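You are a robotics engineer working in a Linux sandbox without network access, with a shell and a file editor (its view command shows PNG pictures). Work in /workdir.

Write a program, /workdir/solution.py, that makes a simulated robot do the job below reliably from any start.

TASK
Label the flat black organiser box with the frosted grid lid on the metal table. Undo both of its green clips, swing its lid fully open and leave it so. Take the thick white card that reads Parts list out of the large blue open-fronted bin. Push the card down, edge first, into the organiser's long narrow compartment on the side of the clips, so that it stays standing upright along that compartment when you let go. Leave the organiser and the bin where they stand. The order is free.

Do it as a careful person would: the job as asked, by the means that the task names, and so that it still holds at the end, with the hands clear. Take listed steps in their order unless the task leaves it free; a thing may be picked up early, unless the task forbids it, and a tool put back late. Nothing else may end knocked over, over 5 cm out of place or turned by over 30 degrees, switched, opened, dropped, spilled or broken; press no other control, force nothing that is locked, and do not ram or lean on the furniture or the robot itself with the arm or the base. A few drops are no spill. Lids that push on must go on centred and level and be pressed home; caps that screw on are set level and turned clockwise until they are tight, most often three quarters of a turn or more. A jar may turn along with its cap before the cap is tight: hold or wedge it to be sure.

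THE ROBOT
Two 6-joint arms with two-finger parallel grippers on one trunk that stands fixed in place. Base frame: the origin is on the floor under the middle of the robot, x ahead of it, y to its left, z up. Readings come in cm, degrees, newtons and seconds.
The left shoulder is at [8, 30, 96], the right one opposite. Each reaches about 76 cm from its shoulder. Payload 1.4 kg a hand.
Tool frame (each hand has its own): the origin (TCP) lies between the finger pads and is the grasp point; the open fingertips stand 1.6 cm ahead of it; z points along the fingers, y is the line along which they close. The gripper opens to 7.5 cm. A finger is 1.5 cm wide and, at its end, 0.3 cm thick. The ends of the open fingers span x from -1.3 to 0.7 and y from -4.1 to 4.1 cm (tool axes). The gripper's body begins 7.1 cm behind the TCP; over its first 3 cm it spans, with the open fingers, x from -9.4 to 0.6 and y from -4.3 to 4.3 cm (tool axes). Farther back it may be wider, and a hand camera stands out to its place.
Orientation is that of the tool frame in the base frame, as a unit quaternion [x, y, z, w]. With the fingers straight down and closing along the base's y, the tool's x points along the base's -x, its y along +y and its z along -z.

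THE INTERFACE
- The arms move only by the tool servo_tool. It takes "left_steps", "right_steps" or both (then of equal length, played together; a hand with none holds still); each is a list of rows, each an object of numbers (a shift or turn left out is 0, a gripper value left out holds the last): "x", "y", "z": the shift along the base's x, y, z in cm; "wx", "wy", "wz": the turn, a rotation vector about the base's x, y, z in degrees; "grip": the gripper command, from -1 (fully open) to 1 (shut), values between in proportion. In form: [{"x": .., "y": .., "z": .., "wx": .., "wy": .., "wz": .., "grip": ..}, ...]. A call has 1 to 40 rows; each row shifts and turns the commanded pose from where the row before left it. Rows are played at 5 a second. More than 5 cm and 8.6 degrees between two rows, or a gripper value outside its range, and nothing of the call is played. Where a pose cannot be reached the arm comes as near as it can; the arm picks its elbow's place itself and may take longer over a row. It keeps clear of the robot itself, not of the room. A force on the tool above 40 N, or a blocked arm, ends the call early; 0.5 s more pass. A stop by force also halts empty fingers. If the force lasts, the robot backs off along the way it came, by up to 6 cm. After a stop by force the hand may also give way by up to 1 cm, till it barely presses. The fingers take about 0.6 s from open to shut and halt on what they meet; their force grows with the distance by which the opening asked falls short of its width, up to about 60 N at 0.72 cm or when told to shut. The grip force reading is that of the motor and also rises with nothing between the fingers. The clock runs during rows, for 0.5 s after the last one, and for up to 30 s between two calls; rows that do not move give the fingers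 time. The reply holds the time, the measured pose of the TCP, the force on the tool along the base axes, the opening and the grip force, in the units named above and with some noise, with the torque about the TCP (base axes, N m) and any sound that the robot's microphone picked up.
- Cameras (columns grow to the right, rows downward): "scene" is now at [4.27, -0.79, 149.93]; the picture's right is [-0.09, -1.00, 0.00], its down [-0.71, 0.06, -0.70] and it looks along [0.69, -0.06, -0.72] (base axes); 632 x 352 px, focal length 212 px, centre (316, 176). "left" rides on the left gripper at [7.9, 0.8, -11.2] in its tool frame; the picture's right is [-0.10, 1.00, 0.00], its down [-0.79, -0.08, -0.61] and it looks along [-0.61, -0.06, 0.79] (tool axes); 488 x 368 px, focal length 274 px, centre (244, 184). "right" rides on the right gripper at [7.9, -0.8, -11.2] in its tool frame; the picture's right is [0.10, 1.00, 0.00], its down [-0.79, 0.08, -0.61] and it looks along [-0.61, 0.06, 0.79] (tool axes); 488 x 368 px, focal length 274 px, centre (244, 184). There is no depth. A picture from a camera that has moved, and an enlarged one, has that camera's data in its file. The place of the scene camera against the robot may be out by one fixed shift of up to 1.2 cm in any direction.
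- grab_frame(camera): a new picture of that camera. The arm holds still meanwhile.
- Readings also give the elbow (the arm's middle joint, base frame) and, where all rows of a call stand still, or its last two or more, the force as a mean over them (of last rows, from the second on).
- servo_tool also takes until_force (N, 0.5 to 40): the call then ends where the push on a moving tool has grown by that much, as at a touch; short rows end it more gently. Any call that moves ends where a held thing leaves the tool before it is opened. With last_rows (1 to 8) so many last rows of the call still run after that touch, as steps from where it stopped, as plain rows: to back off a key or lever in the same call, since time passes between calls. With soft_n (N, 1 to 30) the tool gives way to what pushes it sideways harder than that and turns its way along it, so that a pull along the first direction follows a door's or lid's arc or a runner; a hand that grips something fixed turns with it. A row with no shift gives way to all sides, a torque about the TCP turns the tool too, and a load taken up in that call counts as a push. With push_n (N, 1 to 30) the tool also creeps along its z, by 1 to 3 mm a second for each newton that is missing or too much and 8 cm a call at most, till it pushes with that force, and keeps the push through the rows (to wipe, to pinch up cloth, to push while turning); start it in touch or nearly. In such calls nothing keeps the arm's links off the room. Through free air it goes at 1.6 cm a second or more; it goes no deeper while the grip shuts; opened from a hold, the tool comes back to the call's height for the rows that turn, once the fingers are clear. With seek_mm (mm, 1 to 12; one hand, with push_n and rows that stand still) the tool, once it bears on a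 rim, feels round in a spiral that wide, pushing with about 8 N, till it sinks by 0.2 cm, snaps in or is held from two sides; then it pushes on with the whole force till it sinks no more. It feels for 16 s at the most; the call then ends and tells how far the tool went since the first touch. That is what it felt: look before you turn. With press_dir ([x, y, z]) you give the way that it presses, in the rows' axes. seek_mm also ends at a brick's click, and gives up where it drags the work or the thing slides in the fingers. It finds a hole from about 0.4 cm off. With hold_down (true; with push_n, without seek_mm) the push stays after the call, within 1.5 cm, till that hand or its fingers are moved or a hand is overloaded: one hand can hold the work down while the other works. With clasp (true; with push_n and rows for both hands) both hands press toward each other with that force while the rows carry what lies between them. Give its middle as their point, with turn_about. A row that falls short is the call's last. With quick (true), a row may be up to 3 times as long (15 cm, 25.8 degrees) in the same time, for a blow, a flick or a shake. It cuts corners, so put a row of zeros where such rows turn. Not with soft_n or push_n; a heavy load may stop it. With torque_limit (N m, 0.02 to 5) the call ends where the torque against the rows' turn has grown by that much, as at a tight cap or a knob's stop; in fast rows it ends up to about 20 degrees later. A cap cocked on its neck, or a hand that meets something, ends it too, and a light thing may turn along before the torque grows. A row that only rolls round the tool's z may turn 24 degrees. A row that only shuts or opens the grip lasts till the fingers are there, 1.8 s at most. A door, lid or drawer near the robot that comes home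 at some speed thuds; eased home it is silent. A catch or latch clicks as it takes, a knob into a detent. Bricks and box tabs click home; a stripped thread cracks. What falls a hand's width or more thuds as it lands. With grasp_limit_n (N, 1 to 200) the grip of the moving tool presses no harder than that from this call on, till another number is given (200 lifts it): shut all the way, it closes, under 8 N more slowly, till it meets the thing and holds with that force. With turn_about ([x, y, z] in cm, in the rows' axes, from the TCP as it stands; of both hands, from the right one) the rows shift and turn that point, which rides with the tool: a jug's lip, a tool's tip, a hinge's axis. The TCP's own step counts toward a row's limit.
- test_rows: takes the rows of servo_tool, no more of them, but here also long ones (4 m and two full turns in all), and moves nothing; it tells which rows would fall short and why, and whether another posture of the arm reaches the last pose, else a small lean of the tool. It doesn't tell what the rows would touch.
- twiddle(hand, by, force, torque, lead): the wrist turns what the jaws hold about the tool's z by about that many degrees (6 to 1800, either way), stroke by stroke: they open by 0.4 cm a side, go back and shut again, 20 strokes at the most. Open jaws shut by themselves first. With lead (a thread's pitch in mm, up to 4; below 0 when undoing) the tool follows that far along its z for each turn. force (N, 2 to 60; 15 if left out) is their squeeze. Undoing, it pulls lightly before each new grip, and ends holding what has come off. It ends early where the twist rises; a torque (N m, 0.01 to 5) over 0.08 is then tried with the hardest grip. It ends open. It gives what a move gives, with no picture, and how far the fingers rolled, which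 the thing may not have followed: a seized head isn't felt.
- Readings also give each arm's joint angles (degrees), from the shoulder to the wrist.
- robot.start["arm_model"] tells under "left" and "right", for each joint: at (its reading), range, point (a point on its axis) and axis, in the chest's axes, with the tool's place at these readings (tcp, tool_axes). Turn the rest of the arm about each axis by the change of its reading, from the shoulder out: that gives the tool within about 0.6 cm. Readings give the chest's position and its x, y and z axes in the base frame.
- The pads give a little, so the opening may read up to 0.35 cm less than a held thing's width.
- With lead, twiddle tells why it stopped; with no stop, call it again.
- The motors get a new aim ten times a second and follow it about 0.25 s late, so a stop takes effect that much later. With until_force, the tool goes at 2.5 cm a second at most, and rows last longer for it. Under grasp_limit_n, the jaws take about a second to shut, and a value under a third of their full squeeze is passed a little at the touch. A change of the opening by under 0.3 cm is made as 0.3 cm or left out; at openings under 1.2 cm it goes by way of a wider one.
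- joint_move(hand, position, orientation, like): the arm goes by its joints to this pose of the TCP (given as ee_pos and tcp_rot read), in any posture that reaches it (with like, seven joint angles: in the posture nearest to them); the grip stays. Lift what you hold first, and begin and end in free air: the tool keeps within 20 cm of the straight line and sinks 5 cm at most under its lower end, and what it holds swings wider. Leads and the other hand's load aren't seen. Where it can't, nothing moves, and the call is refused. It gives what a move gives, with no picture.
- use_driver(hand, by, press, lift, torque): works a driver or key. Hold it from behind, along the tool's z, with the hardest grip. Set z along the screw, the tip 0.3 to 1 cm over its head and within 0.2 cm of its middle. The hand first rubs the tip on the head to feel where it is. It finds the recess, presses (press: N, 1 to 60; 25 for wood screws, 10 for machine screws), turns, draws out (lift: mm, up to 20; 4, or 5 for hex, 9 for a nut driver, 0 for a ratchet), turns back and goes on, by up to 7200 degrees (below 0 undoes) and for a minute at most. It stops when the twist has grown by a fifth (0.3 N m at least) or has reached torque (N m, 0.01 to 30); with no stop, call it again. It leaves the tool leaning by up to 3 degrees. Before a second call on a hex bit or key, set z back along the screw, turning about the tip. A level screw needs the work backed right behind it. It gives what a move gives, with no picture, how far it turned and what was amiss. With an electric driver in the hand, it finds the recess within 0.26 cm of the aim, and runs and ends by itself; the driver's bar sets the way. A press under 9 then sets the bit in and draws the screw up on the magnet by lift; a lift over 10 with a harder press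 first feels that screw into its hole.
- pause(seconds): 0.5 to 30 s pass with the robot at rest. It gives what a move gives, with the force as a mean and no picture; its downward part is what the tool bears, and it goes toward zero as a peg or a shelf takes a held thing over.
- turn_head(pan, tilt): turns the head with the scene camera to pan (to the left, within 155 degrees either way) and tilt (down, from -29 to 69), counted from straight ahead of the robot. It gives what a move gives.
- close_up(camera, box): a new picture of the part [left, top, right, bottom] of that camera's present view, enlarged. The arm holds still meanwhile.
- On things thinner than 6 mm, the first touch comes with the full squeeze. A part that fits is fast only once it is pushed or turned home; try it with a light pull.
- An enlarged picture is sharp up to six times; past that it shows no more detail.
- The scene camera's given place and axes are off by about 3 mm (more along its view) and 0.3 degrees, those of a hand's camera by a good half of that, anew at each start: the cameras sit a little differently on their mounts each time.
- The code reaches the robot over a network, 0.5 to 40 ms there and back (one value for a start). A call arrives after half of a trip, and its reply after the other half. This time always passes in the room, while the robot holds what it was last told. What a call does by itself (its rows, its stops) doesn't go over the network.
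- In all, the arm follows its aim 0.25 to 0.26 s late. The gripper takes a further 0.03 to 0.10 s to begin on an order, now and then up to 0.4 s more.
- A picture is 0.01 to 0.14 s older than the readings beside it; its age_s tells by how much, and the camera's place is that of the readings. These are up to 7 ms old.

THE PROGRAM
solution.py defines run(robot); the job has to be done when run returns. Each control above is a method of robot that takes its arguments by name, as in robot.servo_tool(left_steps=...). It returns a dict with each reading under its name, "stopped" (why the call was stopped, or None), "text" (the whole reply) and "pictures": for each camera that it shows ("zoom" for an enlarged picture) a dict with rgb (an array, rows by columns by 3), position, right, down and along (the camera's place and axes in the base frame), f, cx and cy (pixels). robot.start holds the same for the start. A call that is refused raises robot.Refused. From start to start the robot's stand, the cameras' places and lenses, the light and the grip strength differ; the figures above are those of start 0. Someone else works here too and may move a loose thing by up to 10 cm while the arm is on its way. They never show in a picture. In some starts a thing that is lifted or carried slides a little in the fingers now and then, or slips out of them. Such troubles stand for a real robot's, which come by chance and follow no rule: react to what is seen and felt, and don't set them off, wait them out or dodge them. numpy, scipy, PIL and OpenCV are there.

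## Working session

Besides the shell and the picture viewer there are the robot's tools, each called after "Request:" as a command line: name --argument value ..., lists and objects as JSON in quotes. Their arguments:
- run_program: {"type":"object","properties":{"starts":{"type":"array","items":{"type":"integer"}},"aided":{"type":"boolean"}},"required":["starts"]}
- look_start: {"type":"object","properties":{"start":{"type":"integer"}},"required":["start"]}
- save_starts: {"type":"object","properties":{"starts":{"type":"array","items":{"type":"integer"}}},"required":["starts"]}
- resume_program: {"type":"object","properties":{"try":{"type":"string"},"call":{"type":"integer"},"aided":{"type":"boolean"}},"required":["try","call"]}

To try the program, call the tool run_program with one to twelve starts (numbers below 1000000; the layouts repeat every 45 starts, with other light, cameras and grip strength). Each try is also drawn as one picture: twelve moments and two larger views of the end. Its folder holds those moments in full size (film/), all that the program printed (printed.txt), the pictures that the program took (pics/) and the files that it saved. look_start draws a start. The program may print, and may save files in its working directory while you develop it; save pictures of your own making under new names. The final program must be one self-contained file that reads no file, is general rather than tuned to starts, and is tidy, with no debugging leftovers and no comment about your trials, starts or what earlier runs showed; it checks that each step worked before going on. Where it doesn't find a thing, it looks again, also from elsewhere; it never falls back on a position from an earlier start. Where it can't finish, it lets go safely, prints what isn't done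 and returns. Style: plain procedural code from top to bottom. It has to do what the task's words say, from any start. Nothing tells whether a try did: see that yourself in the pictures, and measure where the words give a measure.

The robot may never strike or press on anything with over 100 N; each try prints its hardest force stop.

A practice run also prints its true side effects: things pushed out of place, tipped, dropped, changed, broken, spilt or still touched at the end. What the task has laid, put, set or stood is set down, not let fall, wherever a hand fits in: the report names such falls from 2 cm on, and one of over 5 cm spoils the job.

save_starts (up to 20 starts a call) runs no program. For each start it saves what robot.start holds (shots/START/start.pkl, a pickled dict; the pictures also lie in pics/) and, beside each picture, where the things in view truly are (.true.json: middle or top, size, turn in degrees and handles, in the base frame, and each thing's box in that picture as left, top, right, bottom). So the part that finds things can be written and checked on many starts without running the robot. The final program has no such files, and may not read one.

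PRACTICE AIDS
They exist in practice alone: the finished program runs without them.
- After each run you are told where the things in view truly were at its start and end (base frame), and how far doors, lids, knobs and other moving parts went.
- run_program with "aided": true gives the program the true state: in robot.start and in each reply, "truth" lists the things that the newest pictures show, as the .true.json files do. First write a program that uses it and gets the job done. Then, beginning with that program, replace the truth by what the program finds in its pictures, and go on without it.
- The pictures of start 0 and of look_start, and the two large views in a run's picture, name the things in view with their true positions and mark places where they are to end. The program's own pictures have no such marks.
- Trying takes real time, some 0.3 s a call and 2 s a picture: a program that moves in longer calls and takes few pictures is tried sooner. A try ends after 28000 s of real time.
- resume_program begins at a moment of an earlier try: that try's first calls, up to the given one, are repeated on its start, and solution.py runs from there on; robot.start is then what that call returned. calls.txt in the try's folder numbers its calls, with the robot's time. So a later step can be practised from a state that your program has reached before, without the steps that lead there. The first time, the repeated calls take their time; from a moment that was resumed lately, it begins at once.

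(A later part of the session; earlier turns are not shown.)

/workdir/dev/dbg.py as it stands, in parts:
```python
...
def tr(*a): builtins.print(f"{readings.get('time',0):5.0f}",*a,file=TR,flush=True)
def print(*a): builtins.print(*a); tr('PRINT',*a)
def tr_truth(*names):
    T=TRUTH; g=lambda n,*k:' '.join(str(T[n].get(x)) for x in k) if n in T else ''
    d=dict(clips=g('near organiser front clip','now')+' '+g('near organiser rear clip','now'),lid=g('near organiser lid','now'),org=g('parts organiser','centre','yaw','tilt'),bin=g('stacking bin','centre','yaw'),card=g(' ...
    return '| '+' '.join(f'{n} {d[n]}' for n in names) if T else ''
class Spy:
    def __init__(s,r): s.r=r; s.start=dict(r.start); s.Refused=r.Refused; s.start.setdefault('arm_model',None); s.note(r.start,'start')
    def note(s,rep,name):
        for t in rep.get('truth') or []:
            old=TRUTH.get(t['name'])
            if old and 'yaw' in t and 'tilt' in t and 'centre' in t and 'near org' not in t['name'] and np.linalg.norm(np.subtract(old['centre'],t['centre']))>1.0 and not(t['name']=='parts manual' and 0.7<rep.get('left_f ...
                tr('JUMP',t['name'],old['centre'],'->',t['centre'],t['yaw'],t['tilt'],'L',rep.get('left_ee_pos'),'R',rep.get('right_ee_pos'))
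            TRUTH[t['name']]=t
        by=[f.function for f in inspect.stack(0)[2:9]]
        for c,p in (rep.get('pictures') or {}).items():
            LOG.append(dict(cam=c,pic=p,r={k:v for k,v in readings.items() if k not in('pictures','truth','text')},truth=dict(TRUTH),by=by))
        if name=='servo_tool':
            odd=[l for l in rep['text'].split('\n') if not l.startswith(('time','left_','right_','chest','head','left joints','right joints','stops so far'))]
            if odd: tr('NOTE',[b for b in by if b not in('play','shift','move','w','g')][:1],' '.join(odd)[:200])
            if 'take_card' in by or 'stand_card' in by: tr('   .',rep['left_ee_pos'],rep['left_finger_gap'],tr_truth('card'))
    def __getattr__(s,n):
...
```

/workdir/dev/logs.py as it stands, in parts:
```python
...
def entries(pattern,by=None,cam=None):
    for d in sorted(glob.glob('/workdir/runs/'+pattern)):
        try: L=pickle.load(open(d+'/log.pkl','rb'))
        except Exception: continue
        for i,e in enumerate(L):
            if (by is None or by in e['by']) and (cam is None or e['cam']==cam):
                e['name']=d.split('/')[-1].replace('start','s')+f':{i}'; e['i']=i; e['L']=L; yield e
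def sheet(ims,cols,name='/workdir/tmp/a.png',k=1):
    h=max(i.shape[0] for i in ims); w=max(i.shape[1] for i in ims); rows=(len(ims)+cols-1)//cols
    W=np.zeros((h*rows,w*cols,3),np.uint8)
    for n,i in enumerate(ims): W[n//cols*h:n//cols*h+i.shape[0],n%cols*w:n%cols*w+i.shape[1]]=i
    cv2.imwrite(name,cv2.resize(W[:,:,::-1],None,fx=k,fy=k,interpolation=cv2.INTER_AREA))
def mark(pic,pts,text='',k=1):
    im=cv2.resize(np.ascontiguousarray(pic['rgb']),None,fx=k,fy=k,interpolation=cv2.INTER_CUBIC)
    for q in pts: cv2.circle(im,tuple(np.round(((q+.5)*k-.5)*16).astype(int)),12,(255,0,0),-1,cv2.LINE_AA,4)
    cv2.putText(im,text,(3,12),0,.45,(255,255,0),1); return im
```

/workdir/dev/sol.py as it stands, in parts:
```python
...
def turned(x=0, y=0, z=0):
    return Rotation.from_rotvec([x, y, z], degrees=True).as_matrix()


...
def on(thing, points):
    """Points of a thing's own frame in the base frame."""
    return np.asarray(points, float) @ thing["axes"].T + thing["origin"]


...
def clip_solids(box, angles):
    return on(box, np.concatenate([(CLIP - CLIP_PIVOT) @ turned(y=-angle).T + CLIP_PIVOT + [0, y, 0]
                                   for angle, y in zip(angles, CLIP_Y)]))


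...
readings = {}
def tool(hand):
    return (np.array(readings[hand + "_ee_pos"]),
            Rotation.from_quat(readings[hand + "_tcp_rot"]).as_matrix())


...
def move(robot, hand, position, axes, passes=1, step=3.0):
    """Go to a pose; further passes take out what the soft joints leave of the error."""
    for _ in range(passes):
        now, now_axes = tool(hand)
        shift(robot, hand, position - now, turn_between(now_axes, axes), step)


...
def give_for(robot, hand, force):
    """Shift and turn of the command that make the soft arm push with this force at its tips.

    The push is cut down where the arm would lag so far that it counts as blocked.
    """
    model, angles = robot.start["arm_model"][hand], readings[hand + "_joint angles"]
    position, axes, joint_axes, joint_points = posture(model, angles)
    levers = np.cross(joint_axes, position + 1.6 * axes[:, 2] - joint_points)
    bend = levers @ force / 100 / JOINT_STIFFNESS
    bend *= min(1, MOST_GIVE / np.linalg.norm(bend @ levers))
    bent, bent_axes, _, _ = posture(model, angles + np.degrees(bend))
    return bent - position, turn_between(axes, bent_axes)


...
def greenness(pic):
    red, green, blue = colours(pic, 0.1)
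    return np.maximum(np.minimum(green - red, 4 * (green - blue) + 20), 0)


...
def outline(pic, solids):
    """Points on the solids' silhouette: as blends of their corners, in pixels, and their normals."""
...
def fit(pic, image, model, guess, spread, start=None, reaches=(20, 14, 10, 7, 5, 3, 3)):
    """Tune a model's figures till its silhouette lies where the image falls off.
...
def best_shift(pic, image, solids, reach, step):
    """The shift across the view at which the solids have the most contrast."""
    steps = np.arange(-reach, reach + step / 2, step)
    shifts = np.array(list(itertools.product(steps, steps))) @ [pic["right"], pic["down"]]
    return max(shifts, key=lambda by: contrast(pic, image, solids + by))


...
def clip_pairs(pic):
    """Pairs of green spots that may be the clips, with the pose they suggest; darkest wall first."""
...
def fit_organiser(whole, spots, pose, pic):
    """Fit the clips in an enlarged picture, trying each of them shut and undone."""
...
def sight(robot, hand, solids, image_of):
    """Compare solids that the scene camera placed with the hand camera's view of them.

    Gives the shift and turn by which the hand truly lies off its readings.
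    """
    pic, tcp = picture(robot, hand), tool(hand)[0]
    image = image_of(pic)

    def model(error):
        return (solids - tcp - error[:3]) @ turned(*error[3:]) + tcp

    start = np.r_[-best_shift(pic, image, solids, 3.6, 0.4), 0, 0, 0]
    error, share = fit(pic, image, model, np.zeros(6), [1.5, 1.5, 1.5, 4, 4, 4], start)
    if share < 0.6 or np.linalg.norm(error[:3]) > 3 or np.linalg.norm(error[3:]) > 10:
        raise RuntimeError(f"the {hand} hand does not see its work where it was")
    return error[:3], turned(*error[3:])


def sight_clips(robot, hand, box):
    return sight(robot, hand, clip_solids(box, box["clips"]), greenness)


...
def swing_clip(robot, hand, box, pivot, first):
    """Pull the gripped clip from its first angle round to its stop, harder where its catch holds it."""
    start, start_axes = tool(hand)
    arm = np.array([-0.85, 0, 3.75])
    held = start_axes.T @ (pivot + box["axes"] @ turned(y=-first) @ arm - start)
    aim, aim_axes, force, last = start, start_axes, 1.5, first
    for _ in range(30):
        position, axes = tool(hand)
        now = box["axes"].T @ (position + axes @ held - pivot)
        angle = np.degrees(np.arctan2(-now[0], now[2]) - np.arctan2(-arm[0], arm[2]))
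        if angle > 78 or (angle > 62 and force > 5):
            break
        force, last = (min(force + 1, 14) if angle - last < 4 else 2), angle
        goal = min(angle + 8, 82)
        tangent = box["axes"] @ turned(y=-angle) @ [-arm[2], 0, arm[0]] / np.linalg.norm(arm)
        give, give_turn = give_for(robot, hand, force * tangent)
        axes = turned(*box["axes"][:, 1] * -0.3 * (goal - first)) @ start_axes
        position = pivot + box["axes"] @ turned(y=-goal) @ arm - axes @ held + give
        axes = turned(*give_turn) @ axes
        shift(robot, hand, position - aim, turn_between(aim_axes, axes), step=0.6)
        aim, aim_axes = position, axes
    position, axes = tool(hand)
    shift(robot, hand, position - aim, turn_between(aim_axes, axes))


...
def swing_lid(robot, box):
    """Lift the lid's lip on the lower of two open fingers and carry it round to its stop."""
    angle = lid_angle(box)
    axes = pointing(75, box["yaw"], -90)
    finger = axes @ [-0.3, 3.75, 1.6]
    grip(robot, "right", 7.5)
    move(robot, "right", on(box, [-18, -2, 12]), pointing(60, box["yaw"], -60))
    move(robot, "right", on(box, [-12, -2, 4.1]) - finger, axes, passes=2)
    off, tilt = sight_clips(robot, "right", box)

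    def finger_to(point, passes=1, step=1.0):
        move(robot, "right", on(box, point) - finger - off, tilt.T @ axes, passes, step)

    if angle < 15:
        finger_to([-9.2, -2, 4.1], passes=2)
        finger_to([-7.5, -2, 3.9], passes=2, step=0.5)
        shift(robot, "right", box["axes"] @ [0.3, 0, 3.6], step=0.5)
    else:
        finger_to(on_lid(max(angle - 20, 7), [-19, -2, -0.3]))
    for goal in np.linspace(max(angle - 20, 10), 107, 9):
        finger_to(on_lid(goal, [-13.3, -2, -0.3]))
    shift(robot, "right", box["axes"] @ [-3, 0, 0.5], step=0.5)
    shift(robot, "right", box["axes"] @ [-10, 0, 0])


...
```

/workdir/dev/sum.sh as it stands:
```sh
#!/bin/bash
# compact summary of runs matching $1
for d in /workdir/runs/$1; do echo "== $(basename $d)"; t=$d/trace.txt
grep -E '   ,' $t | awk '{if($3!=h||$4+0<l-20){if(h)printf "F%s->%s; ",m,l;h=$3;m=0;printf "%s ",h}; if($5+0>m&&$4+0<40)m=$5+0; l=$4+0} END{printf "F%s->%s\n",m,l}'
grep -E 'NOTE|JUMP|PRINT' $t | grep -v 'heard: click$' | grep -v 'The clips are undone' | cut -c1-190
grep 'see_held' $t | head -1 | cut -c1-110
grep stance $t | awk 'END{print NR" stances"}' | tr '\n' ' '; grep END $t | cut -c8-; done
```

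Request:
run_program --starts '[8,12,13,14,15,17]' --aided true

```text
start 8: the program ran to its end; ended at 152 s after 120 calls; force stops 0; side effects: none; picture: runs/028_start8/film.png
truly, at the start (base frame, cm): near organiser front clip middle [50.7, -18.0, 89.3], turned to 0.0 degrees (shut 0.0, open 75.0); near organiser rear clip middle [50.7, -2.0, 89.3], turned to 0.0 degrees (shut 0.0, open 75.0); near organiser lid middle [58.6, -10.0, 90.4], turned to -0.0 degrees (shut 0.0, open 105.0); parts manual middle [61.0, 13.9, 93.6], turned -90.0 degrees; near organiser compartment top [55.3, -10.0, 85.4], turned 0.0 degrees; stacking bin middle [61.0, 22.0, 91.2], turned -90.0 degrees; parts organiser middle [59.0, -10.0, 87.5], turned 0.0 degrees; front pull cord middle [78.7, -17.5, 86.1]; cabinet latch middle [47.6, 59.7, 59.5], turned to -0.0 degrees (shut 0.0, open 90.0); control cabinet door middle [48.0, 37.1, 47.0], turned to 0.0 degrees (shut 0.0, open 115.0); round flask middle [81.8, 39.5, 91.8], turned -90.0 degrees
truly, at the end (base frame, cm): near organiser front clip middle [49.2, -17.9, 87.2], turned to 70.3 degrees (shut 0.0, open 75.0); near organiser rear clip middle [49.2, -1.9, 87.1], turned to 72.9 degrees (shut 0.0, open 75.0); near organiser lid middle [58.6, -10.0, 90.4], turned to -0.0 degrees (shut 0.0, open 105.0); parts manual middle [61.0, 13.9, 93.6], turned -90.0 degrees; near organiser compartment top [55.3, -10.0, 85.4], turned 0.0 degrees; stacking bin middle [61.0, 22.0, 91.2], turned -90.0 degrees
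truly, parts that move: near organiser front clip turns from 0 (shut) to 75 (open) degrees: 0 at the start, 0 to 70.3 on the way, 70.3 at the end; near organiser rear clip turns from 0 (shut) to 75 (open) degrees: 0 at the start, 0 to 72.9 on the way, 72.9 at the end; near organiser lid turns from 0 (shut) to 105 (open) degrees: -0 at the start, -0 to -0 on the way, -0 at the end; cabinet latch turns from 0 (shut) to 90 (open) degrees: -0 at the start, -0 to -0 on the way, -0 at the end; control cabinet door turns from 0 (shut) to 115 (open) degrees: 0 at the start, 0 to 0 on the way, 0 at the end; waffle iron lid turns from 0 (shut) to 100 (open) degrees: -0 at the start, -0 to -0 on the way, -0 at the end; browning dial turns from 0 (shut) to 240 (open) degrees: 0 at the start, 0 to 0 on the way, 0 at the end
Looking again: the right hand does not see its work where it was
Looking again: the right hand does not see its work where it was
Looking again: the right hand does not see its work where it was
Looking again: the right hand does not see its work where it was
Not done: open the lid, stand the card in the organiser (no tries are left).

start 12: the program ran to its end; ended at 178 s after 145 calls; force stops 0; side effects: none; picture: runs/028_start12/film.png
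truly, at the start (base frame, cm): near organiser front clip middle [45.7, -18.0, 89.3], turned to 0.0 degrees (shut 0.0, open 75.0); near organiser rear clip middle [45.7, -2.0, 89.3], turned to 0.0 degrees (shut 0.0, open 75.0); near organiser lid middle [53.6, -10.0, 90.4], turned to -0.0 degrees (shut 0.0, open 105.0); parts manual middle [56.0, 13.9, 93.6], turned -90.0 degrees; near organiser compartment top [50.3, -10.0, 85.4], turned 0.0 degrees; parts organiser middle [54.0, -10.0, 87.5], turned 0.0 degrees; stacking bin middle [56.0, 22.0, 91.2], turned -90.0 degrees; front pull cord middle [73.7, -17.5, 86.1]; lid pull block middle [78.5, -16.2, 86.8], turned -90.0 degrees; cabinet latch middle [42.6, 59.7, 59.5], turned to -0.0 degrees (shut 0.0, open 90.0); rear pull cord middle [80.5, -16.0, 86.2]; control cabinet door middle [43.0, 37.1, 47.0], turned to 0.0 degrees (shut 0.0, open 115.0)
truly, at the end (base frame, cm): near organiser front clip middle [44.5, -18.0, 87.0], turned to 75.0 degrees (shut 0.0, open 75.0); near organiser rear clip middle [44.4, -2.0, 87.0], turned to 75.0 degrees (shut 0.0, open 75.0); near organiser lid middle [63.9, -9.9, 97.8], turned to 105.0 degrees (shut 0.0, open 105.0); parts manual middle [51.0, -10.6, 93.6], turned -180.0 degrees; near organiser compartment top [50.6, -10.0, 85.4], turned 0.0 degrees; stacking bin middle [56.0, 22.0, 91.2], turned -90.0 degrees; parts organiser middle [54.3, -10.0, 87.5], turned 0.0 degrees
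truly, parts that move: near organiser front clip turns from 0 (shut) to 75 (open) degrees: 0 at the start, 0 to 75 on the way, 75 at the end; near organiser rear clip turns from 0 (shut) to 75 (open) degrees: 0 at the start, 0 to 75 on the way, 75 at the end; near organiser lid turns from 0 (shut) to 105 (open) degrees: -0 at the start, -0 to 105 on the way, 105 at the end; cabinet latch turns from 0 (shut) to 90 (open) degrees: -0 at the start, -0 to -0 on the way, -0 at the end; control cabinet door turns from 0 (shut) to 115 (open) degrees: 0 at the start, 0 to 0 on the way, 0 at the end; waffle iron lid turns from 0 (shut) to 100 (open) degrees: -0 at the start, -0 to -0 on the way, -0 at the end; browning dial turns from 0 (shut) to 240 (open) degrees: 0 at the start, 0 to 0 on the way, 0 at the end
The clips are undone, the lid is open and the card stands in the organiser.

start 13: the program ran to its end; ended at 178 s after 146 calls; force stops 0; side effects: none; picture: runs/028_start13/film.png
truly, at the start (base frame, cm): near organiser front clip middle [50.7, -18.0, 89.3], turned to 0.0 degrees (shut 0.0, open 75.0); near organiser rear clip middle [50.7, -2.0, 89.3], turned to 0.0 degrees (shut 0.0, open 75.0); near organiser lid middle [58.6, -10.0, 90.4], turned to -0.0 degrees (shut 0.0, open 105.0); parts manual middle [61.0, 13.9, 93.6], turned -90.0 degrees; near organiser compartment top [55.3, -10.0, 85.4], turned 0.0 degrees; stacking bin middle [61.0, 22.0, 91.2], turned -90.0 degrees; parts organiser middle [59.0, -10.0, 87.5], turned 0.0 degrees; front pull cord middle [78.7, -17.5, 86.1]; cabinet latch middle [47.6, 59.7, 59.5], turned to -0.0 degrees (shut 0.0, open 90.0); control cabinet door middle [48.0, 37.1, 47.0],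 turned to 0.0 degrees (shut 0.0, open 115.0); round flask middle [81.8, 39.5, 91.8], turned -90.0 degrees
truly, at the end (base frame, cm): near organiser front clip middle [50.3, -18.1, 87.0], turned to 75.0 degrees (shut 0.0, open 75.0); near organiser rear clip middle [49.9, -2.2, 87.0], turned to 75.0 degrees (shut 0.0, open 75.0); near organiser lid middle [69.5, -9.7, 97.8], turned to 105.0 degrees (shut 0.0, open 105.0); parts manual middle [56.0, -10.4, 93.6], turned -179.0 degrees; near organiser compartment top [56.2, -10.0, 85.4], turned 1.0 degrees; stacking bin middle [61.0, 22.0, 91.2], turned -90.0 degrees
truly, parts that move: near organiser front clip turns from 0 (shut) to 75 (open) degrees: 0 at the start, 0 to 75 on the way, 75 at the end; near organiser rear clip turns from 0 (shut) to 75 (open) degrees: 0 at the start, 0 to 75 on the way, 75 at the end; near organiser lid turns from 0 (shut) to 105 (open) degrees: -0 at the start, -0 to 105 on the way, 105 at the end; cabinet latch turns from 0 (shut) to 90 (open) degrees: -0 at the start, -0 to -0 on the way, -0 at the end; control cabinet door turns from 0 (shut) to 115 (open) degrees: 0 at the start, 0 to 0 on the way, 0 at the end; waffle iron lid turns from 0 (shut) to 100 (open) degrees: -0 at the start, -0 to -0 on the way, -0 at the end; browning dial turns from 0 (shut) to 240 (open) degrees: 0 at the start, 0 to 0 on the way, 0 at the end
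The clips are undone, the lid is open and the card stands in the organiser.

start 14: the program ran to its end; ended at 177 s after 150 calls; force stops 0; side effects: none; picture: runs/028_start14/film.png
truly, at the start (base frame, cm): near organiser front clip middle [40.7, -18.0, 89.3], turned to 0.0 degrees (shut 0.0, open 75.0); near organiser rear clip middle [40.7, -2.0, 89.3], turned to 0.0 degrees (shut 0.0, open 75.0); near organiser lid middle [48.6, -10.0, 90.4], turned to -0.0 degrees (shut 0.0, open 105.0); parts manual middle [51.0, 13.9, 93.6], turned -90.0 degrees; parts organiser middle [49.0, -10.0, 87.5], turned 0.0 degrees; stacking bin middle [51.1, 22.0, 91.2], turned -90.0 degrees; front pull cord middle [68.7, -17.5, 86.1]; lid pull block middle [73.5, -16.2, 86.8], turned -90.0 degrees; rear pull cord middle [75.5, -16.0, 86.2]; waffle iron lid middle [79.5, -34.6, 92.5], turned to -0.0 degrees (shut 0.0, open 100.0); waffle iron middle [79.9, -34.6, 87.7], turned -90.0 degrees; browning dial middle [80.5, -34.6, 95.4], turned to 0.0 degrees (shut 0.0, open 240.0); round flask middle [71.8, 39.5, 91.8], turned -90.0 degrees; cabinet latch middle [37.6, 59.7, 59.5], turned to -0.0 degrees (shut 0.0, open 90.0); control cabinet door middle [38.0, 37.1, 47.0], turned to 0.0 degrees (shut 0.0, open 115.0); paper towel middle [82.8, -34.0, 85.0], its own corners [[65.8, -23.0, 85.0], [65.8, -45.0, 85.0], [99.8, -45.0, 85.0], [99.8, -23.0, 85.0]], 100% lying open
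truly, at the end (base frame, cm): near organiser front clip middle [40.9, -18.0, 87.0], turned to 75.0 degrees (shut 0.0, open 75.0); near organiser rear clip middle [40.3, -2.0, 87.0], turned to 75.0 degrees (shut 0.0, open 75.0); near organiser lid middle [59.5, -9.3, 97.9], turned to 101.1 degrees (shut 0.0, open 105.0); parts manual middle [46.7, -10.3, 93.6], turned -178.0 degrees; near organiser compartment top [46.7, -9.8, 85.4], turned 2.0 degrees; stacking bin middle [51.1, 22.0, 91.2], turned -90.0 degrees; parts organiser middle [50.4, -9.6, 87.5], turned 2.0 degrees
truly, parts that move: near organiser front clip turns from 0 (shut) to 75 (open) degrees: 0 at the start, 0 to 75 on the way, 75 at the end; near organiser rear clip turns from 0 (shut) to 75 (open) degrees: 0 at the start, 0 to 75 on the way, 75 at the end; near organiser lid turns from 0 (shut) to 105 (open) degrees: -0 at the start, -0 to 101.1 on the way, 101.1 at the end; waffle iron lid turns from 0 (shut) to 100 (open) degrees: -0 at the start, -0 to -0 on the way, -0 at the end; browning dial turns from 0 (shut) to 240 (open) degrees: 0 at the start, 0 to 0 on the way, 0 at the end; cabinet latch turns from 0 (shut) to 90 (open) degrees: -0 at the start, -0 to -0 on the way, -0 at the end; control cabinet door turns from 0 (shut) to 115 (open) degrees: 0 at the start, 0 to 0 on the way, 0 at the end
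The clips are undone, the lid is open and the card stands in the organiser.

start 15: the program ran to its end; ended at 179 s after 161 calls; force stops 0; side effects: none; picture: runs/028_start15/film.png
truly, at the start (base frame, cm): near organiser front clip middle [40.7, -13.0, 89.3], turned to 0.0 degrees (shut 0.0, open 75.0); near organiser rear clip middle [40.7, 3.0, 89.3], turned to 0.0 degrees (shut 0.0, open 75.0); near organiser lid middle [48.6, -5.0, 90.4], turned to -0.0 degrees (shut 0.0, open 105.0); parts manual middle [51.1, 18.9, 93.6], turned -90.0 degrees; stacking bin middle [51.2, 27.0, 91.2], turned -90.0 degrees; parts organiser middle [49.0, -5.0, 87.5], turned 0.0 degrees; front pull cord middle [68.7, -12.5, 86.1]; lid pull block middle [73.5, -11.2, 86.8], turned -90.0 degrees; waffle iron lid middle [79.5, -29.6, 92.5], turned to -0.0 degrees (shut 0.0, open 100.0); waffle iron middle [79.9, -29.6, 87.7], turned -90.0 degrees; rear pull cord middle [75.5, -11.0, 86.2]; browning dial middle [80.5, -29.6, 95.4], turned to 0.0 degrees (shut 0.0, open 240.0); paper towel middle [82.8, -29.0, 85.0], its own corners [[65.8, -18.0, 85.0], [65.8, -40.0, 85.0], [99.8, -40.0, 85.0], [99.8, -18.0, 85.0]], 100% lying open; round flask middle [71.8, 44.5, 91.8], turned -90.0 degrees; control cabinet door middle [38.0, 42.1, 47.0], turned to 0.0 degrees (shut 0.0, open 115.0)
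truly, at the end (base frame, cm): near organiser front clip middle [39.6, -13.3, 87.0], turned to 75.0 degrees (shut 0.0, open 75.0); near organiser rear clip middle [39.5, 2.7, 87.0], turned to 75.0 degrees (shut 0.0, open 75.0); near organiser lid middle [59.0, -5.1, 97.8], turned to 105.0 degrees (shut 0.0, open 105.0); parts manual middle [45.6, -5.8, 93.6], turned 180.0 degrees; near organiser compartment top [45.7, -5.2, 85.4], turned 0.0 degrees; stacking bin middle [51.2, 27.0, 91.2], turned -90.0 degrees; parts organiser middle [49.4, -5.2, 87.5], turned 0.0 degrees
truly, parts that move: near organiser front clip turns from 0 (shut) to 75 (open) degrees: 0 at the start, 0 to 75 on the way, 75 at the end; near organiser rear clip turns from 0 (shut) to 75 (open) degrees: 0 at the start, 0 to 75 on the way, 75 at the end; near organiser lid turns from 0 (shut) to 105 (open) degrees: -0 at the start, -0 to 105 on the way, 105 at the end; waffle iron lid turns from 0 (shut) to 100 (open) degrees: -0 at the start, -0 to -0 on the way, -0 at the end; browning dial turns from 0 (shut) to 240 (open) degrees: 0 at the start, 0 to 0 on the way, 0 at the end; control cabinet door turns from 0 (shut) to 115 (open) degrees: 0 at the start, 0 to 0 on the way, 0 at the end
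The clips are undone, the lid is open and the card stands in the organiser.

start 17: the program ran to its end; ended at 173 s after 144 calls; force stops 0; side effects: none; picture: runs/028_start17/film.png
truly, at the start (base frame, cm): near organiser front clip middle [45.7, -18.0, 89.3], turned to 0.0 degrees (shut 0.0, open 75.0); near organiser rear clip middle [45.7, -2.0, 89.3], turned to 0.0 degrees (shut 0.0, open 75.0); near organiser lid middle [53.6, -10.0, 90.4], turned to -0.0 degrees (shut 0.0, open 105.0); parts manual middle [56.0, 13.9, 93.6], turned -90.0 degrees; near organiser compartment top [50.3, -10.0, 85.4], turned 0.0 degrees; parts organiser middle [54.0, -10.0, 87.5], turned 0.0 degrees; stacking bin middle [56.0, 22.0, 91.2], turned -90.0 degrees; front pull cord middle [73.7, -17.5, 86.1]; lid pull block middle [78.5, -16.2, 86.8], turned -90.0 degrees; rear pull cord middle [80.5, -16.0, 86.2]; cabinet latch middle [42.6, 59.7, 59.5], turned to -0.0 degrees (shut 0.0, open 90.0); control cabinet door middle [43.0, 37.1, 47.0], turned to 0.0 degrees (shut 0.0, open 115.0)
truly, at the end (base frame, cm): near organiser front clip middle [44.8, -18.1, 87.0], turned to 75.0 degrees (shut 0.0, open 75.0); near organiser rear clip middle [44.6, -2.1, 87.0], turned to 75.0 degrees (shut 0.0, open 75.0); near organiser lid middle [64.1, -9.9, 97.8], turned to 105.0 degrees (shut 0.0, open 105.0); parts manual middle [50.9, -10.5, 93.6], turned 180.0 degrees; near organiser compartment top [50.9, -10.0, 85.4], turned 1.0 degrees; stacking bin middle [56.0, 22.0, 91.2], turned -90.0 degrees; parts organiser middle [54.6, -10.0, 87.5], turned 1.0 degrees
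truly, parts that move: near organiser front clip turns from 0 (shut) to 75 (open) degrees: 0 at the start, 0 to 75 on the way, 75 at the end; near organiser rear clip turns from 0 (shut) to 75 (open) degrees: 0 at the start, 0 to 75 on the way, 75 at the end; near organiser lid turns from 0 (shut) to 105 (open) degrees: -0 at the start, -0 to 105 on the way, 105 at the end; cabinet latch turns from 0 (shut) to 90 (open) degrees: -0 at the start, -0 to -0 on the way, -0 at the end; control cabinet door turns from 0 (shut) to 115 (open) degrees: 0 at the start, 0 to 0 on the way, 0 at the end; waffle iron lid turns from 0 (shut) to 100 (open) degrees: -0 at the start, -0 to -0 on the way, -0 at the end; browning dial turns from 0 (shut) to 240 (open) degrees: 0 at the start, 0 to 0 on the way, 0 at the end
The clips are undone, the lid is open and the card stands in the organiser.
```

```bash
cd /workdir; dev/sum.sh '028_*'
```

```text
== 028_start12
right F5.5->76; left F5->62
  156 see_held_card moved in hand [ 0.13 -0.33 -0.53] [-0.14  1.94 -0.55]
4 stances ND | org [54.3, -10.0, 87.5] 0.0 0 clips 75.0 75.0 lid 105.0 bin [56.0, 22.0, 91.2] -90.0 card [51.0, -10.6, 93.6] -180.0 0 [85.4, 101.9]
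== 028_start13
right F6->77; left F5->69
  157 see_held_card moved in hand [-0.44  0.39  0.31] [ 0.48 -0.48  0.04]
4 stances ND | org [59.9, -9.9, 87.5] 1.0 0 clips 75.0 75.0 lid 105.0 bin [61.0, 22.0, 91.2] -90.0 card [56.0, -10.4, 93.6] -179.0 0 [85.4, 101.9]
== 028_start14
right F7->77; left F5->76
  156 see_held_card moved in hand [-0.73  0.5  -0.21] [-0.95  4.37 -1.77]
4 stances ND | org [50.4, -9.6, 87.5] 2.0 0 clips 75.0 75.0 lid 101.1 bin [51.1, 22.0, 91.2] -90.0 card [46.7, -10.3, 93.6] -178.0 0 [85.4, 101.9]
== 028_start15
left F14->78; right F4->64
  160 see_held_card moved in hand [-0.68 -0.73 -1.21] [-0.48  4.75 -0.1 ]
4 stances ND | org [49.4, -5.2, 87.5] 0.0 0 clips 75.0 75.0 lid 105.0 bin [51.2, 27.0, 91.2] -90.0 card [45.6, -5.8, 93.6] 180.0 0 [85.4, 101.9]
== 028_start17
left F5->38; right F5.5->75
  153 see_held_card moved in hand [0.54 0.16 1.23] [ 2.27 -4.53 -0.14]
4 stances ND | org [54.6, -10.0, 87.5] 1.0 0 clips 75.0 75.0 lid 105.0 bin [56.0, 22.0, 91.2] -90.0 card [50.9, -10.5, 93.6] 180.0 0 [85.4, 101.9]
== 028_start8
left F5->42; right F5->65
  112 PRINT Looking again: the right hand does not see its work where it was
  124 PRINT Looking again: the right hand does not see its work where it was
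  135 PRINT Looking again: the right hand does not see its work where it was
  146 PRINT Looking again: the right hand does not see its work where it was
  152 PRINT Not done: open the lid, stand the card in the organiser (no tries are left).
0 stances ND | org [59.0, -10.0, 87.5] 0.0 0 clips 70.3 72.9 lid -0.0 bin [61.0, 22.0, 91.2] -90.0 card [61.0, 13.9, 93.6] -90.0 0 [85.4, 101.9]
```

```bash
cd /workdir; grep -E 'sight|find_org' runs/028_start8/trace.txt | cut -c1-130 | head -9; grep -E 'sight right|find_org|lid_a' runs/028_start14/trace.txt | cut -c1-140 | tail -6;  grep -E '   , left' runs/028_start15/trace.txt | awk '{printf " %s/%s/F%s%s%s",$4,$9,$5,$16,$18}'; echo; grep -h -E 'sight (left|right)' runs/02[2578]*/trace.txt | grep -v white | sed 's/.*\[//; s/\]//' | awk '{n=sqrt($1*$1+$2*$2+$3*$3); r=sqrt($4*$4+$5*$5+$6*$6); printf "%.1f\n",n; if(r>m)m=r; if(!s||$7<s)s=$7} END{print "maxrot",m,"minshare",s > "/dev/stderr"}' | sort -n | tail -12 | tr '\n' ' '
```

```text
    6 find_organiser [ 59.08 -10.34  85.69] 0.0 [0.84 0.39] | org [59.0, -10.0, 87.5] 0.0 0 clips 0.0 0.0 lid -0.0
   17 sight left greenness [-0.31 -0.08  0.69  1.39 -1.15  1.33] 0.99
   24 sight left greenness [-0.29 -0.08  0.72  1.39 -0.95  1.34] 0.99
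   56 find_organiser [ 59.04 -10.31  85.71] 0.2 [ 0.46 72.92] | org [59.0, -10.0, 87.5] 0.0 0 clips 0.0 72.4 lid -0.0
   68 sight right greenness [-0.1  -0.14  1.7   2.29 -4.11 -2.12] 0.96
   74 sight right greenness [-0.11 -0.13  1.73  2.25 -4.08 -2.16] 0.98
  106 find_organiser [ 58.95 -10.28  85.82] 0.1 [70.45 73.36] | org [59.0, -10.0, 87.5] 0.0 0 clips 70.3 72.9 lid -0.0
  112 sight right greenness [-1.42  0.22  2.01  1.86 -1.67 -0.64] 0.54
  118 find_organiser [ 58.9  -10.29  85.9 ] -0.1 [71.35 73.42] | org [59.0, -10.0, 87.5] 0.0 0 clips 70.3 72.9 lid -0.0
  102 lid_angle 2
  102 lid_angle 2
  108 sight right greenness [ 1.2  -0.81  0.19 -5.22  0.85 -0.27] 0.98
  133 find_organiser [ 50.38 -10.05  86.02] 2.0 [75.74 75.61] | org [50.4, -9.6, 87.5] 2.0 0 clips 75.0 75.0 lid 101.0
  133 lid_angle 103
  177 find_organiser [ 50.37 -10.05  86.02] 1.9 [75.91 75.67] | org [50.4, -9.6, 87.5] 2.0 0 clips 75.0 75.0 lid 101.1
 0/-0.0/F2.5[-2.0,3.6] 5/0.4/F2[1.1,4.7] 5/0.6/F3[2.9,6.1] 6/0.7/F4[0.7,6.6] 6/0.8/F5[5.3,7.5] 7/0.9/F6[3.9,6.9] 9/1.0/F7[3.9,5.7] 10/1.2/F8[7.2,8.4] 12/1.4/F9[4.1,8.7] 12/1.5/F10[6.4,9.8] 12/1.5/F11[6.5,10.7] 12/1.5/F12[6.9,11.0] 12/1.5/F13[6.5,9.3] 12/1.5/F14[7.4,9.7] 12/1.5/F14[6.1,9.8] 12/1.5/F14[6.4,9.6] 12/1.5/F14[6.8,9.8] 12/1.5/F14[8.3,10.5] 12/1.5/F14[6.6,9.0] 12/1.5/F14[7.1,9.7] 12/1.5/F14[6.6,9.2] 12/1.5/F14[5.9,10.7] 56/48.4/F2[1.5,3.6] 77/75.0/F2[-2.2,6.6] 78/75.0/F3[-7.9,13.0]
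1.9 1.9 1.9 2.0 2.5 2.5 2.6 2.8 2.9 2.9 2.9 2.9 maxrot 5.84708 minshare 0.48
```

```bash
cd /workdir; python - <<'E'
d=open('dev/dbg.py').read()
d=d.replace("            if 'take_card' in by or","            if 'swing_lid' in by: tr('   ;',rep['right_ee_pos'],rep['right_force'],tr_truth('lid','org'))\n            if 'take_card' in by or")
d=d.replace("s.start.setdefault('arm_model',None);","s.start['arm_model']=s.start.get('arm_model') or ARM;")
import pickle
d=d.replace("LOG=[];","ARM="+repr(pickle.load(open('shots/8/start.pkl','rb'))['arm_model'])+"\nLOG=[];")
open('dev/dbg.py','w').write(d)
E
cat dev/sol.py dev/dbg.py > solution.py; grep -n -E 'close_up' runs/028_start14/calls.txt | head -4
cat > dev/t4.py <<'E'
import sys; sys.path.insert(0,'/workdir/dev'); from logs import *
exec(open('/workdir/dev/sol.py').read())
np.set_printoptions(precision=2,suppress=True,linewidth=170)
ims=[]
for s in (8,14):
    e=list(entries(f'028_start{s}','swing_lid'))[0]; L=e['L']; whole=L[e['i']-2]['pic']; b=fit_organiser(whole,*clip_pairs(whole)[0],L[e['i']-1]['pic'])
    p=e['pic']; readings.update(e['r']); so=clip_solids(b,b['clips']); tcp=tool('right')[0]; im=greenness(p)
    model=lambda error:(so - tcp - error[:3]) @ turned(*error[3:]) + tcp
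    st=np.r_[-best_shift(p,im,so,3.6,.4),0,0,0]; er,sh=fit(p,im,model,np.zeros(6),[1.5]*3+[4]*3,st); print(st,er,sh)
    ims+=[mark(p,outline(p,model(x))[1],e['name']) for x in (st,er)]
sheet(ims,2)
E
python dev/t4.py
```

```text
5:5 5.3 s close_up
46:46 56.0 s close_up
84:84 101.7 s close_up
109:109 132.9 s close_up
[-0.18  0.75  1.22  0.    0.    0.  ] [-1.42  0.22  2.01  1.86 -1.67 -0.64] 0.5448275862068965
[ 1.38 -1.49  0.22  0.    0.    0.  ] [ 1.2  -0.81  0.19 -5.22  0.85 -0.27] 0.9809523809523809
```

View /workdir/tmp/a.png

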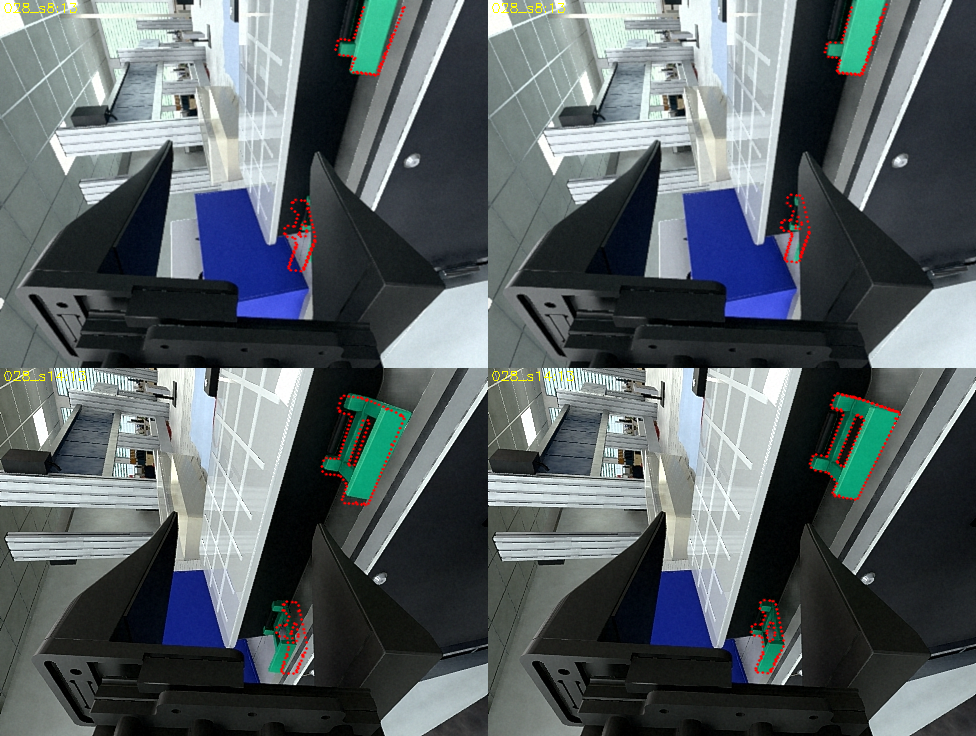

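```bash
cd /workdir; python - <<'E'
s=open('dev/sol.py').read()
def rep(x,y):
    global s
    assert s.count(x)==1,(x,s.count(x)); s=s.replace(x,y)
rep('''    move(robot, "right", on(box, [-12, -2, 4.1]) - finger, axes, passes=2)
    off, tilt = sight_clips(robot, "right", box)

    def finger_to(point, passes=1, step=1.0):
        move(robot, "right", on(box, point) - finger - off, tilt.T @ axes, passes, step)

''','''    off, tilt = np.zeros(3), np.eye(3)

    def finger_to(point, passes=1, step=1.0):
        move(robot, "right", on(box, point) - finger - off, tilt.T @ axes, passes, step)

    for x, y in ((-14.5, -4), (-11.5, -3)):
        finger_to([x, y, 3.8], passes=2, step=2)
        off, tilt = sight_clips(robot, "right", box)
''')
rep('share < 0.6 or np.linalg.norm(error[:3]) > 3 or np.linalg.norm(error[3:]) > 10','share < 0.45 or np.linalg.norm(error[:3]) > 4 or np.linalg.norm(error[3:]) > 12')
rep('''        tangent = box["axes"] @ turned(y=-angle) @ [-arm[2], 0, arm[0]] / np.linalg.norm(arm)
        give, give_turn = give_for(robot, hand, force * tangent)
''','''        pull = box["axes"] @ turned(y=-angle - 12 if angle > 25 else 5) @ [-force, 0, 0]
        give, give_turn = give_for(robot, hand, pull)
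''')
open('dev/sol.py','w').write(s)
E
cat dev/sol.py dev/dbg.py > solution.py
```

```text
(no output)
```

Request:
run_program --starts '[8,14,15]' --aided true

```text
start 8: the program ran to its end; ended at 214 s after 177 calls; force stops 0; side effects: none; picture: runs/029_start8/film.png
truly, at the start (base frame, cm): near organiser front clip middle [50.7, -18.0, 89.3], turned to 0.0 degrees (shut 0.0, open 75.0); near organiser rear clip middle [50.7, -2.0, 89.3], turned to 0.0 degrees (shut 0.0, open 75.0); near organiser lid middle [58.6, -10.0, 90.4], turned to -0.0 degrees (shut 0.0, open 105.0); parts manual middle [61.0, 13.9, 93.6], turned -90.0 degrees; near organiser compartment top [55.3, -10.0, 85.4], turned 0.0 degrees; stacking bin middle [61.0, 22.0, 91.2], turned -90.0 degrees; parts organiser middle [59.0, -10.0, 87.5], turned 0.0 degrees; front pull cord middle [78.7, -17.5, 86.1]; cabinet latch middle [47.6, 59.7, 59.5], turned to -0.0 degrees (shut 0.0, open 90.0); control cabinet door middle [48.0, 37.1, 47.0], turned to 0.0 degrees (shut 0.0, open 115.0); round flask middle [81.8, 39.5, 91.8], turned -90.0 degrees
truly, at the end (base frame, cm): near organiser front clip middle [49.2, -17.9, 87.1], turned to 73.5 degrees (shut 0.0, open 75.0); near organiser rear clip middle [49.4, -1.9, 87.0], turned to 75.0 degrees (shut 0.0, open 75.0); near organiser lid middle [68.7, -10.1, 97.8], turned to 105.0 degrees (shut 0.0, open 105.0); parts manual middle [55.6, -10.4, 93.6], turned 180.0 degrees; near organiser compartment top [55.4, -10.0, 85.4], turned 0.0 degrees; stacking bin middle [61.0, 22.0, 91.2], turned -90.0 degrees
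truly, parts that move: near organiser front clip turns from 0 (shut) to 75 (open) degrees: 0 at the start, 0 to 73.5 on the way, 73.5 at the end; near organiser rear clip turns from 0 (shut) to 75 (open) degrees: 0 at the start, 0 to 75 on the way, 75 at the end; near organiser lid turns from 0 (shut) to 105 (open) degrees: -0 at the start, -0 to 105 on the way, 105 at the end; cabinet latch turns from 0 (shut) to 90 (open) degrees: -0 at the start, -0 to -0 on the way, -0 at the end; control cabinet door turns from 0 (shut) to 115 (open) degrees: 0 at the start, 0 to 0 on the way, 0 at the end; waffle iron lid turns from 0 (shut) to 100 (open) degrees: -0 at the start, -0 to -0 on the way, -0 at the end; browning dial turns from 0 (shut) to 240 (open) degrees: 0 at the start, 0 to 0 on the way, 0 at the end
Looking again: the left hand was stopped: stopped in row 4 (left hand): the held thing left the tool; the commanded pose is now the measured one
The clips are undone, the lid is open and the card stands in the organiser.

start 14: the program ran to its end; ended at 182 s after 157 calls; force stops 0; side effects: none; picture: runs/029_start14/film.png
truly, at the start (base frame, cm): near organiser front clip middle [40.7, -18.0, 89.3], turned to 0.0 degrees (shut 0.0, open 75.0); near organiser rear clip middle [40.7, -2.0, 89.3], turned to 0.0 degrees (shut 0.0, open 75.0); near organiser lid middle [48.6, -10.0, 90.4], turned to -0.0 degrees (shut 0.0, open 105.0); parts manual middle [51.0, 13.9, 93.6], turned -90.0 degrees; parts organiser middle [49.0, -10.0, 87.5], turned 0.0 degrees; stacking bin middle [51.1, 22.0, 91.2], turned -90.0 degrees; front pull cord middle [68.7, -17.5, 86.1]; lid pull block middle [73.5, -16.2, 86.8], turned -90.0 degrees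; rear pull cord middle [75.5, -16.0, 86.2]; waffle iron lid middle [79.5, -34.6, 92.5], turned to -0.0 degrees (shut 0.0, open 100.0); waffle iron middle [79.9, -34.6, 87.7], turned -90.0 degrees; browning dial middle [80.5, -34.6, 95.4], turned to 0.0 degrees (shut 0.0, open 240.0); round flask middle [71.8, 39.5, 91.8], turned -90.0 degrees; cabinet latch middle [37.6, 59.7, 59.5], turned to -0.0 degrees (shut 0.0, open 90.0); control cabinet door middle [38.0, 37.1, 47.0], turned to 0.0 degrees (shut 0.0, open 115.0); paper towel middle [82.8, -34.0, 85.0], its own corners [[65.8, -23.0, 85.0], [65.8, -45.0, 85.0], [99.8, -45.0, 85.0], [99.8, -23.0, 85.0]], 100% lying open
truly, at the end (base frame, cm): near organiser front clip middle [39.9, -18.0, 87.0], turned to 75.0 degrees (shut 0.0, open 75.0); near organiser rear clip middle [39.5, -2.0, 87.0], turned to 75.0 degrees (shut 0.0, open 75.0); near organiser lid middle [59.1, -9.5, 97.8], turned to 105.0 degrees (shut 0.0, open 105.0); parts manual middle [46.2, -10.3, 93.6], turned -178.0 degrees; near organiser compartment top [45.9, -9.9, 85.4], turned 2.0 degrees; stacking bin middle [51.1, 22.0, 91.2], turned -90.0 degrees; parts organiser middle [49.5, -9.8, 87.5], turned 2.0 degrees
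truly, parts that move: near organiser front clip turns from 0 (shut) to 75 (open) degrees: 0 at the start, 0 to 75 on the way, 75 at the end; near organiser rear clip turns from 0 (shut) to 75 (open) degrees: 0 at the start, 0 to 75 on the way, 75 at the end; near organiser lid turns from 0 (shut) to 105 (open) degrees: -0 at the start, -0 to 105 on the way, 105 at the end; waffle iron lid turns from 0 (shut) to 100 (open) degrees: -0 at the start, -0 to -0 on the way, -0 at the end; browning dial turns from 0 (shut) to 240 (open) degrees: 0 at the start, 0 to 0 on the way, 0 at the end; cabinet latch turns from 0 (shut) to 90 (open) degrees: -0 at the start, -0 to -0 on the way, -0 at the end; control cabinet door turns from 0 (shut) to 115 (open) degrees: 0 at the start, 0 to 0 on the way, 0 at the end
The clips are undone, the lid is open and the card stands in the organiser.

start 15: the program ran to its end; ended at 173 s after 152 calls; force stops 0; side effects: none; picture: runs/029_start15/film.png
truly, at the start (base frame, cm): near organiser front clip middle [40.7, -13.0, 89.3], turned to 0.0 degrees (shut 0.0, open 75.0); near organiser rear clip middle [40.7, 3.0, 89.3], turned to 0.0 degrees (shut 0.0, open 75.0); near organiser lid middle [48.6, -5.0, 90.4], turned to -0.0 degrees (shut 0.0, open 105.0); parts manual middle [51.1, 18.9, 93.6], turned -90.0 degrees; stacking bin middle [51.2, 27.0, 91.2], turned -90.0 degrees; parts organiser middle [49.0, -5.0, 87.5], turned 0.0 degrees; front pull cord middle [68.7, -12.5, 86.1]; lid pull block middle [73.5, -11.2, 86.8], turned -90.0 degrees; waffle iron lid middle [79.5, -29.6, 92.5], turned to -0.0 degrees (shut 0.0, open 100.0); waffle iron middle [79.9, -29.6, 87.7], turned -90.0 degrees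; rear pull cord middle [75.5, -11.0, 86.2]; browning dial middle [80.5, -29.6, 95.4], turned to 0.0 degrees (shut 0.0, open 240.0); paper towel middle [82.8, -29.0, 85.0], its own corners [[65.8, -18.0, 85.0], [65.8, -40.0, 85.0], [99.8, -40.0, 85.0], [99.8, -18.0, 85.0]], 100% lying open; round flask middle [71.8, 44.5, 91.8], turned -90.0 degrees; control cabinet door middle [38.0, 42.1, 47.0], turned to 0.0 degrees (shut 0.0, open 115.0)
truly, at the end (base frame, cm): near organiser front clip middle [39.7, -13.1, 87.0], turned to 75.0 degrees (shut 0.0, open 75.0); near organiser rear clip middle [39.6, 2.9, 87.0], turned to 75.0 degrees (shut 0.0, open 75.0); near organiser lid middle [59.0, -4.9, 97.8], turned to 105.0 degrees (shut 0.0, open 105.0); parts manual middle [45.7, -5.5, 93.6], turned 179.0 degrees; near organiser compartment top [45.8, -5.0, 85.4], turned 0.0 degrees; stacking bin middle [51.2, 27.0, 91.2], turned -90.0 degrees; parts organiser middle [49.4, -5.0, 87.5], turned 0.0 degrees
truly, parts that move: near organiser front clip turns from 0 (shut) to 75 (open) degrees: 0 at the start, 0 to 75 on the way, 75 at the end; near organiser rear clip turns from 0 (shut) to 75 (open) degrees: 0 at the start, 0 to 75 on the way, 75 at the end; near organiser lid turns from 0 (shut) to 105 (open) degrees: -0 at the start, -0 to 105 on the way, 105 at the end; waffle iron lid turns from 0 (shut) to 100 (open) degrees: -0 at the start, -0 to -0 on the way, -0 at the end; browning dial turns from 0 (shut) to 240 (open) degrees: 0 at the start, 0 to 0 on the way, 0 at the end; control cabinet door turns from 0 (shut) to 115 (open) degrees: 0 at the start, 0 to 0 on the way, 0 at the end
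The clips are undone, the lid is open and the card stands in the organiser.
```

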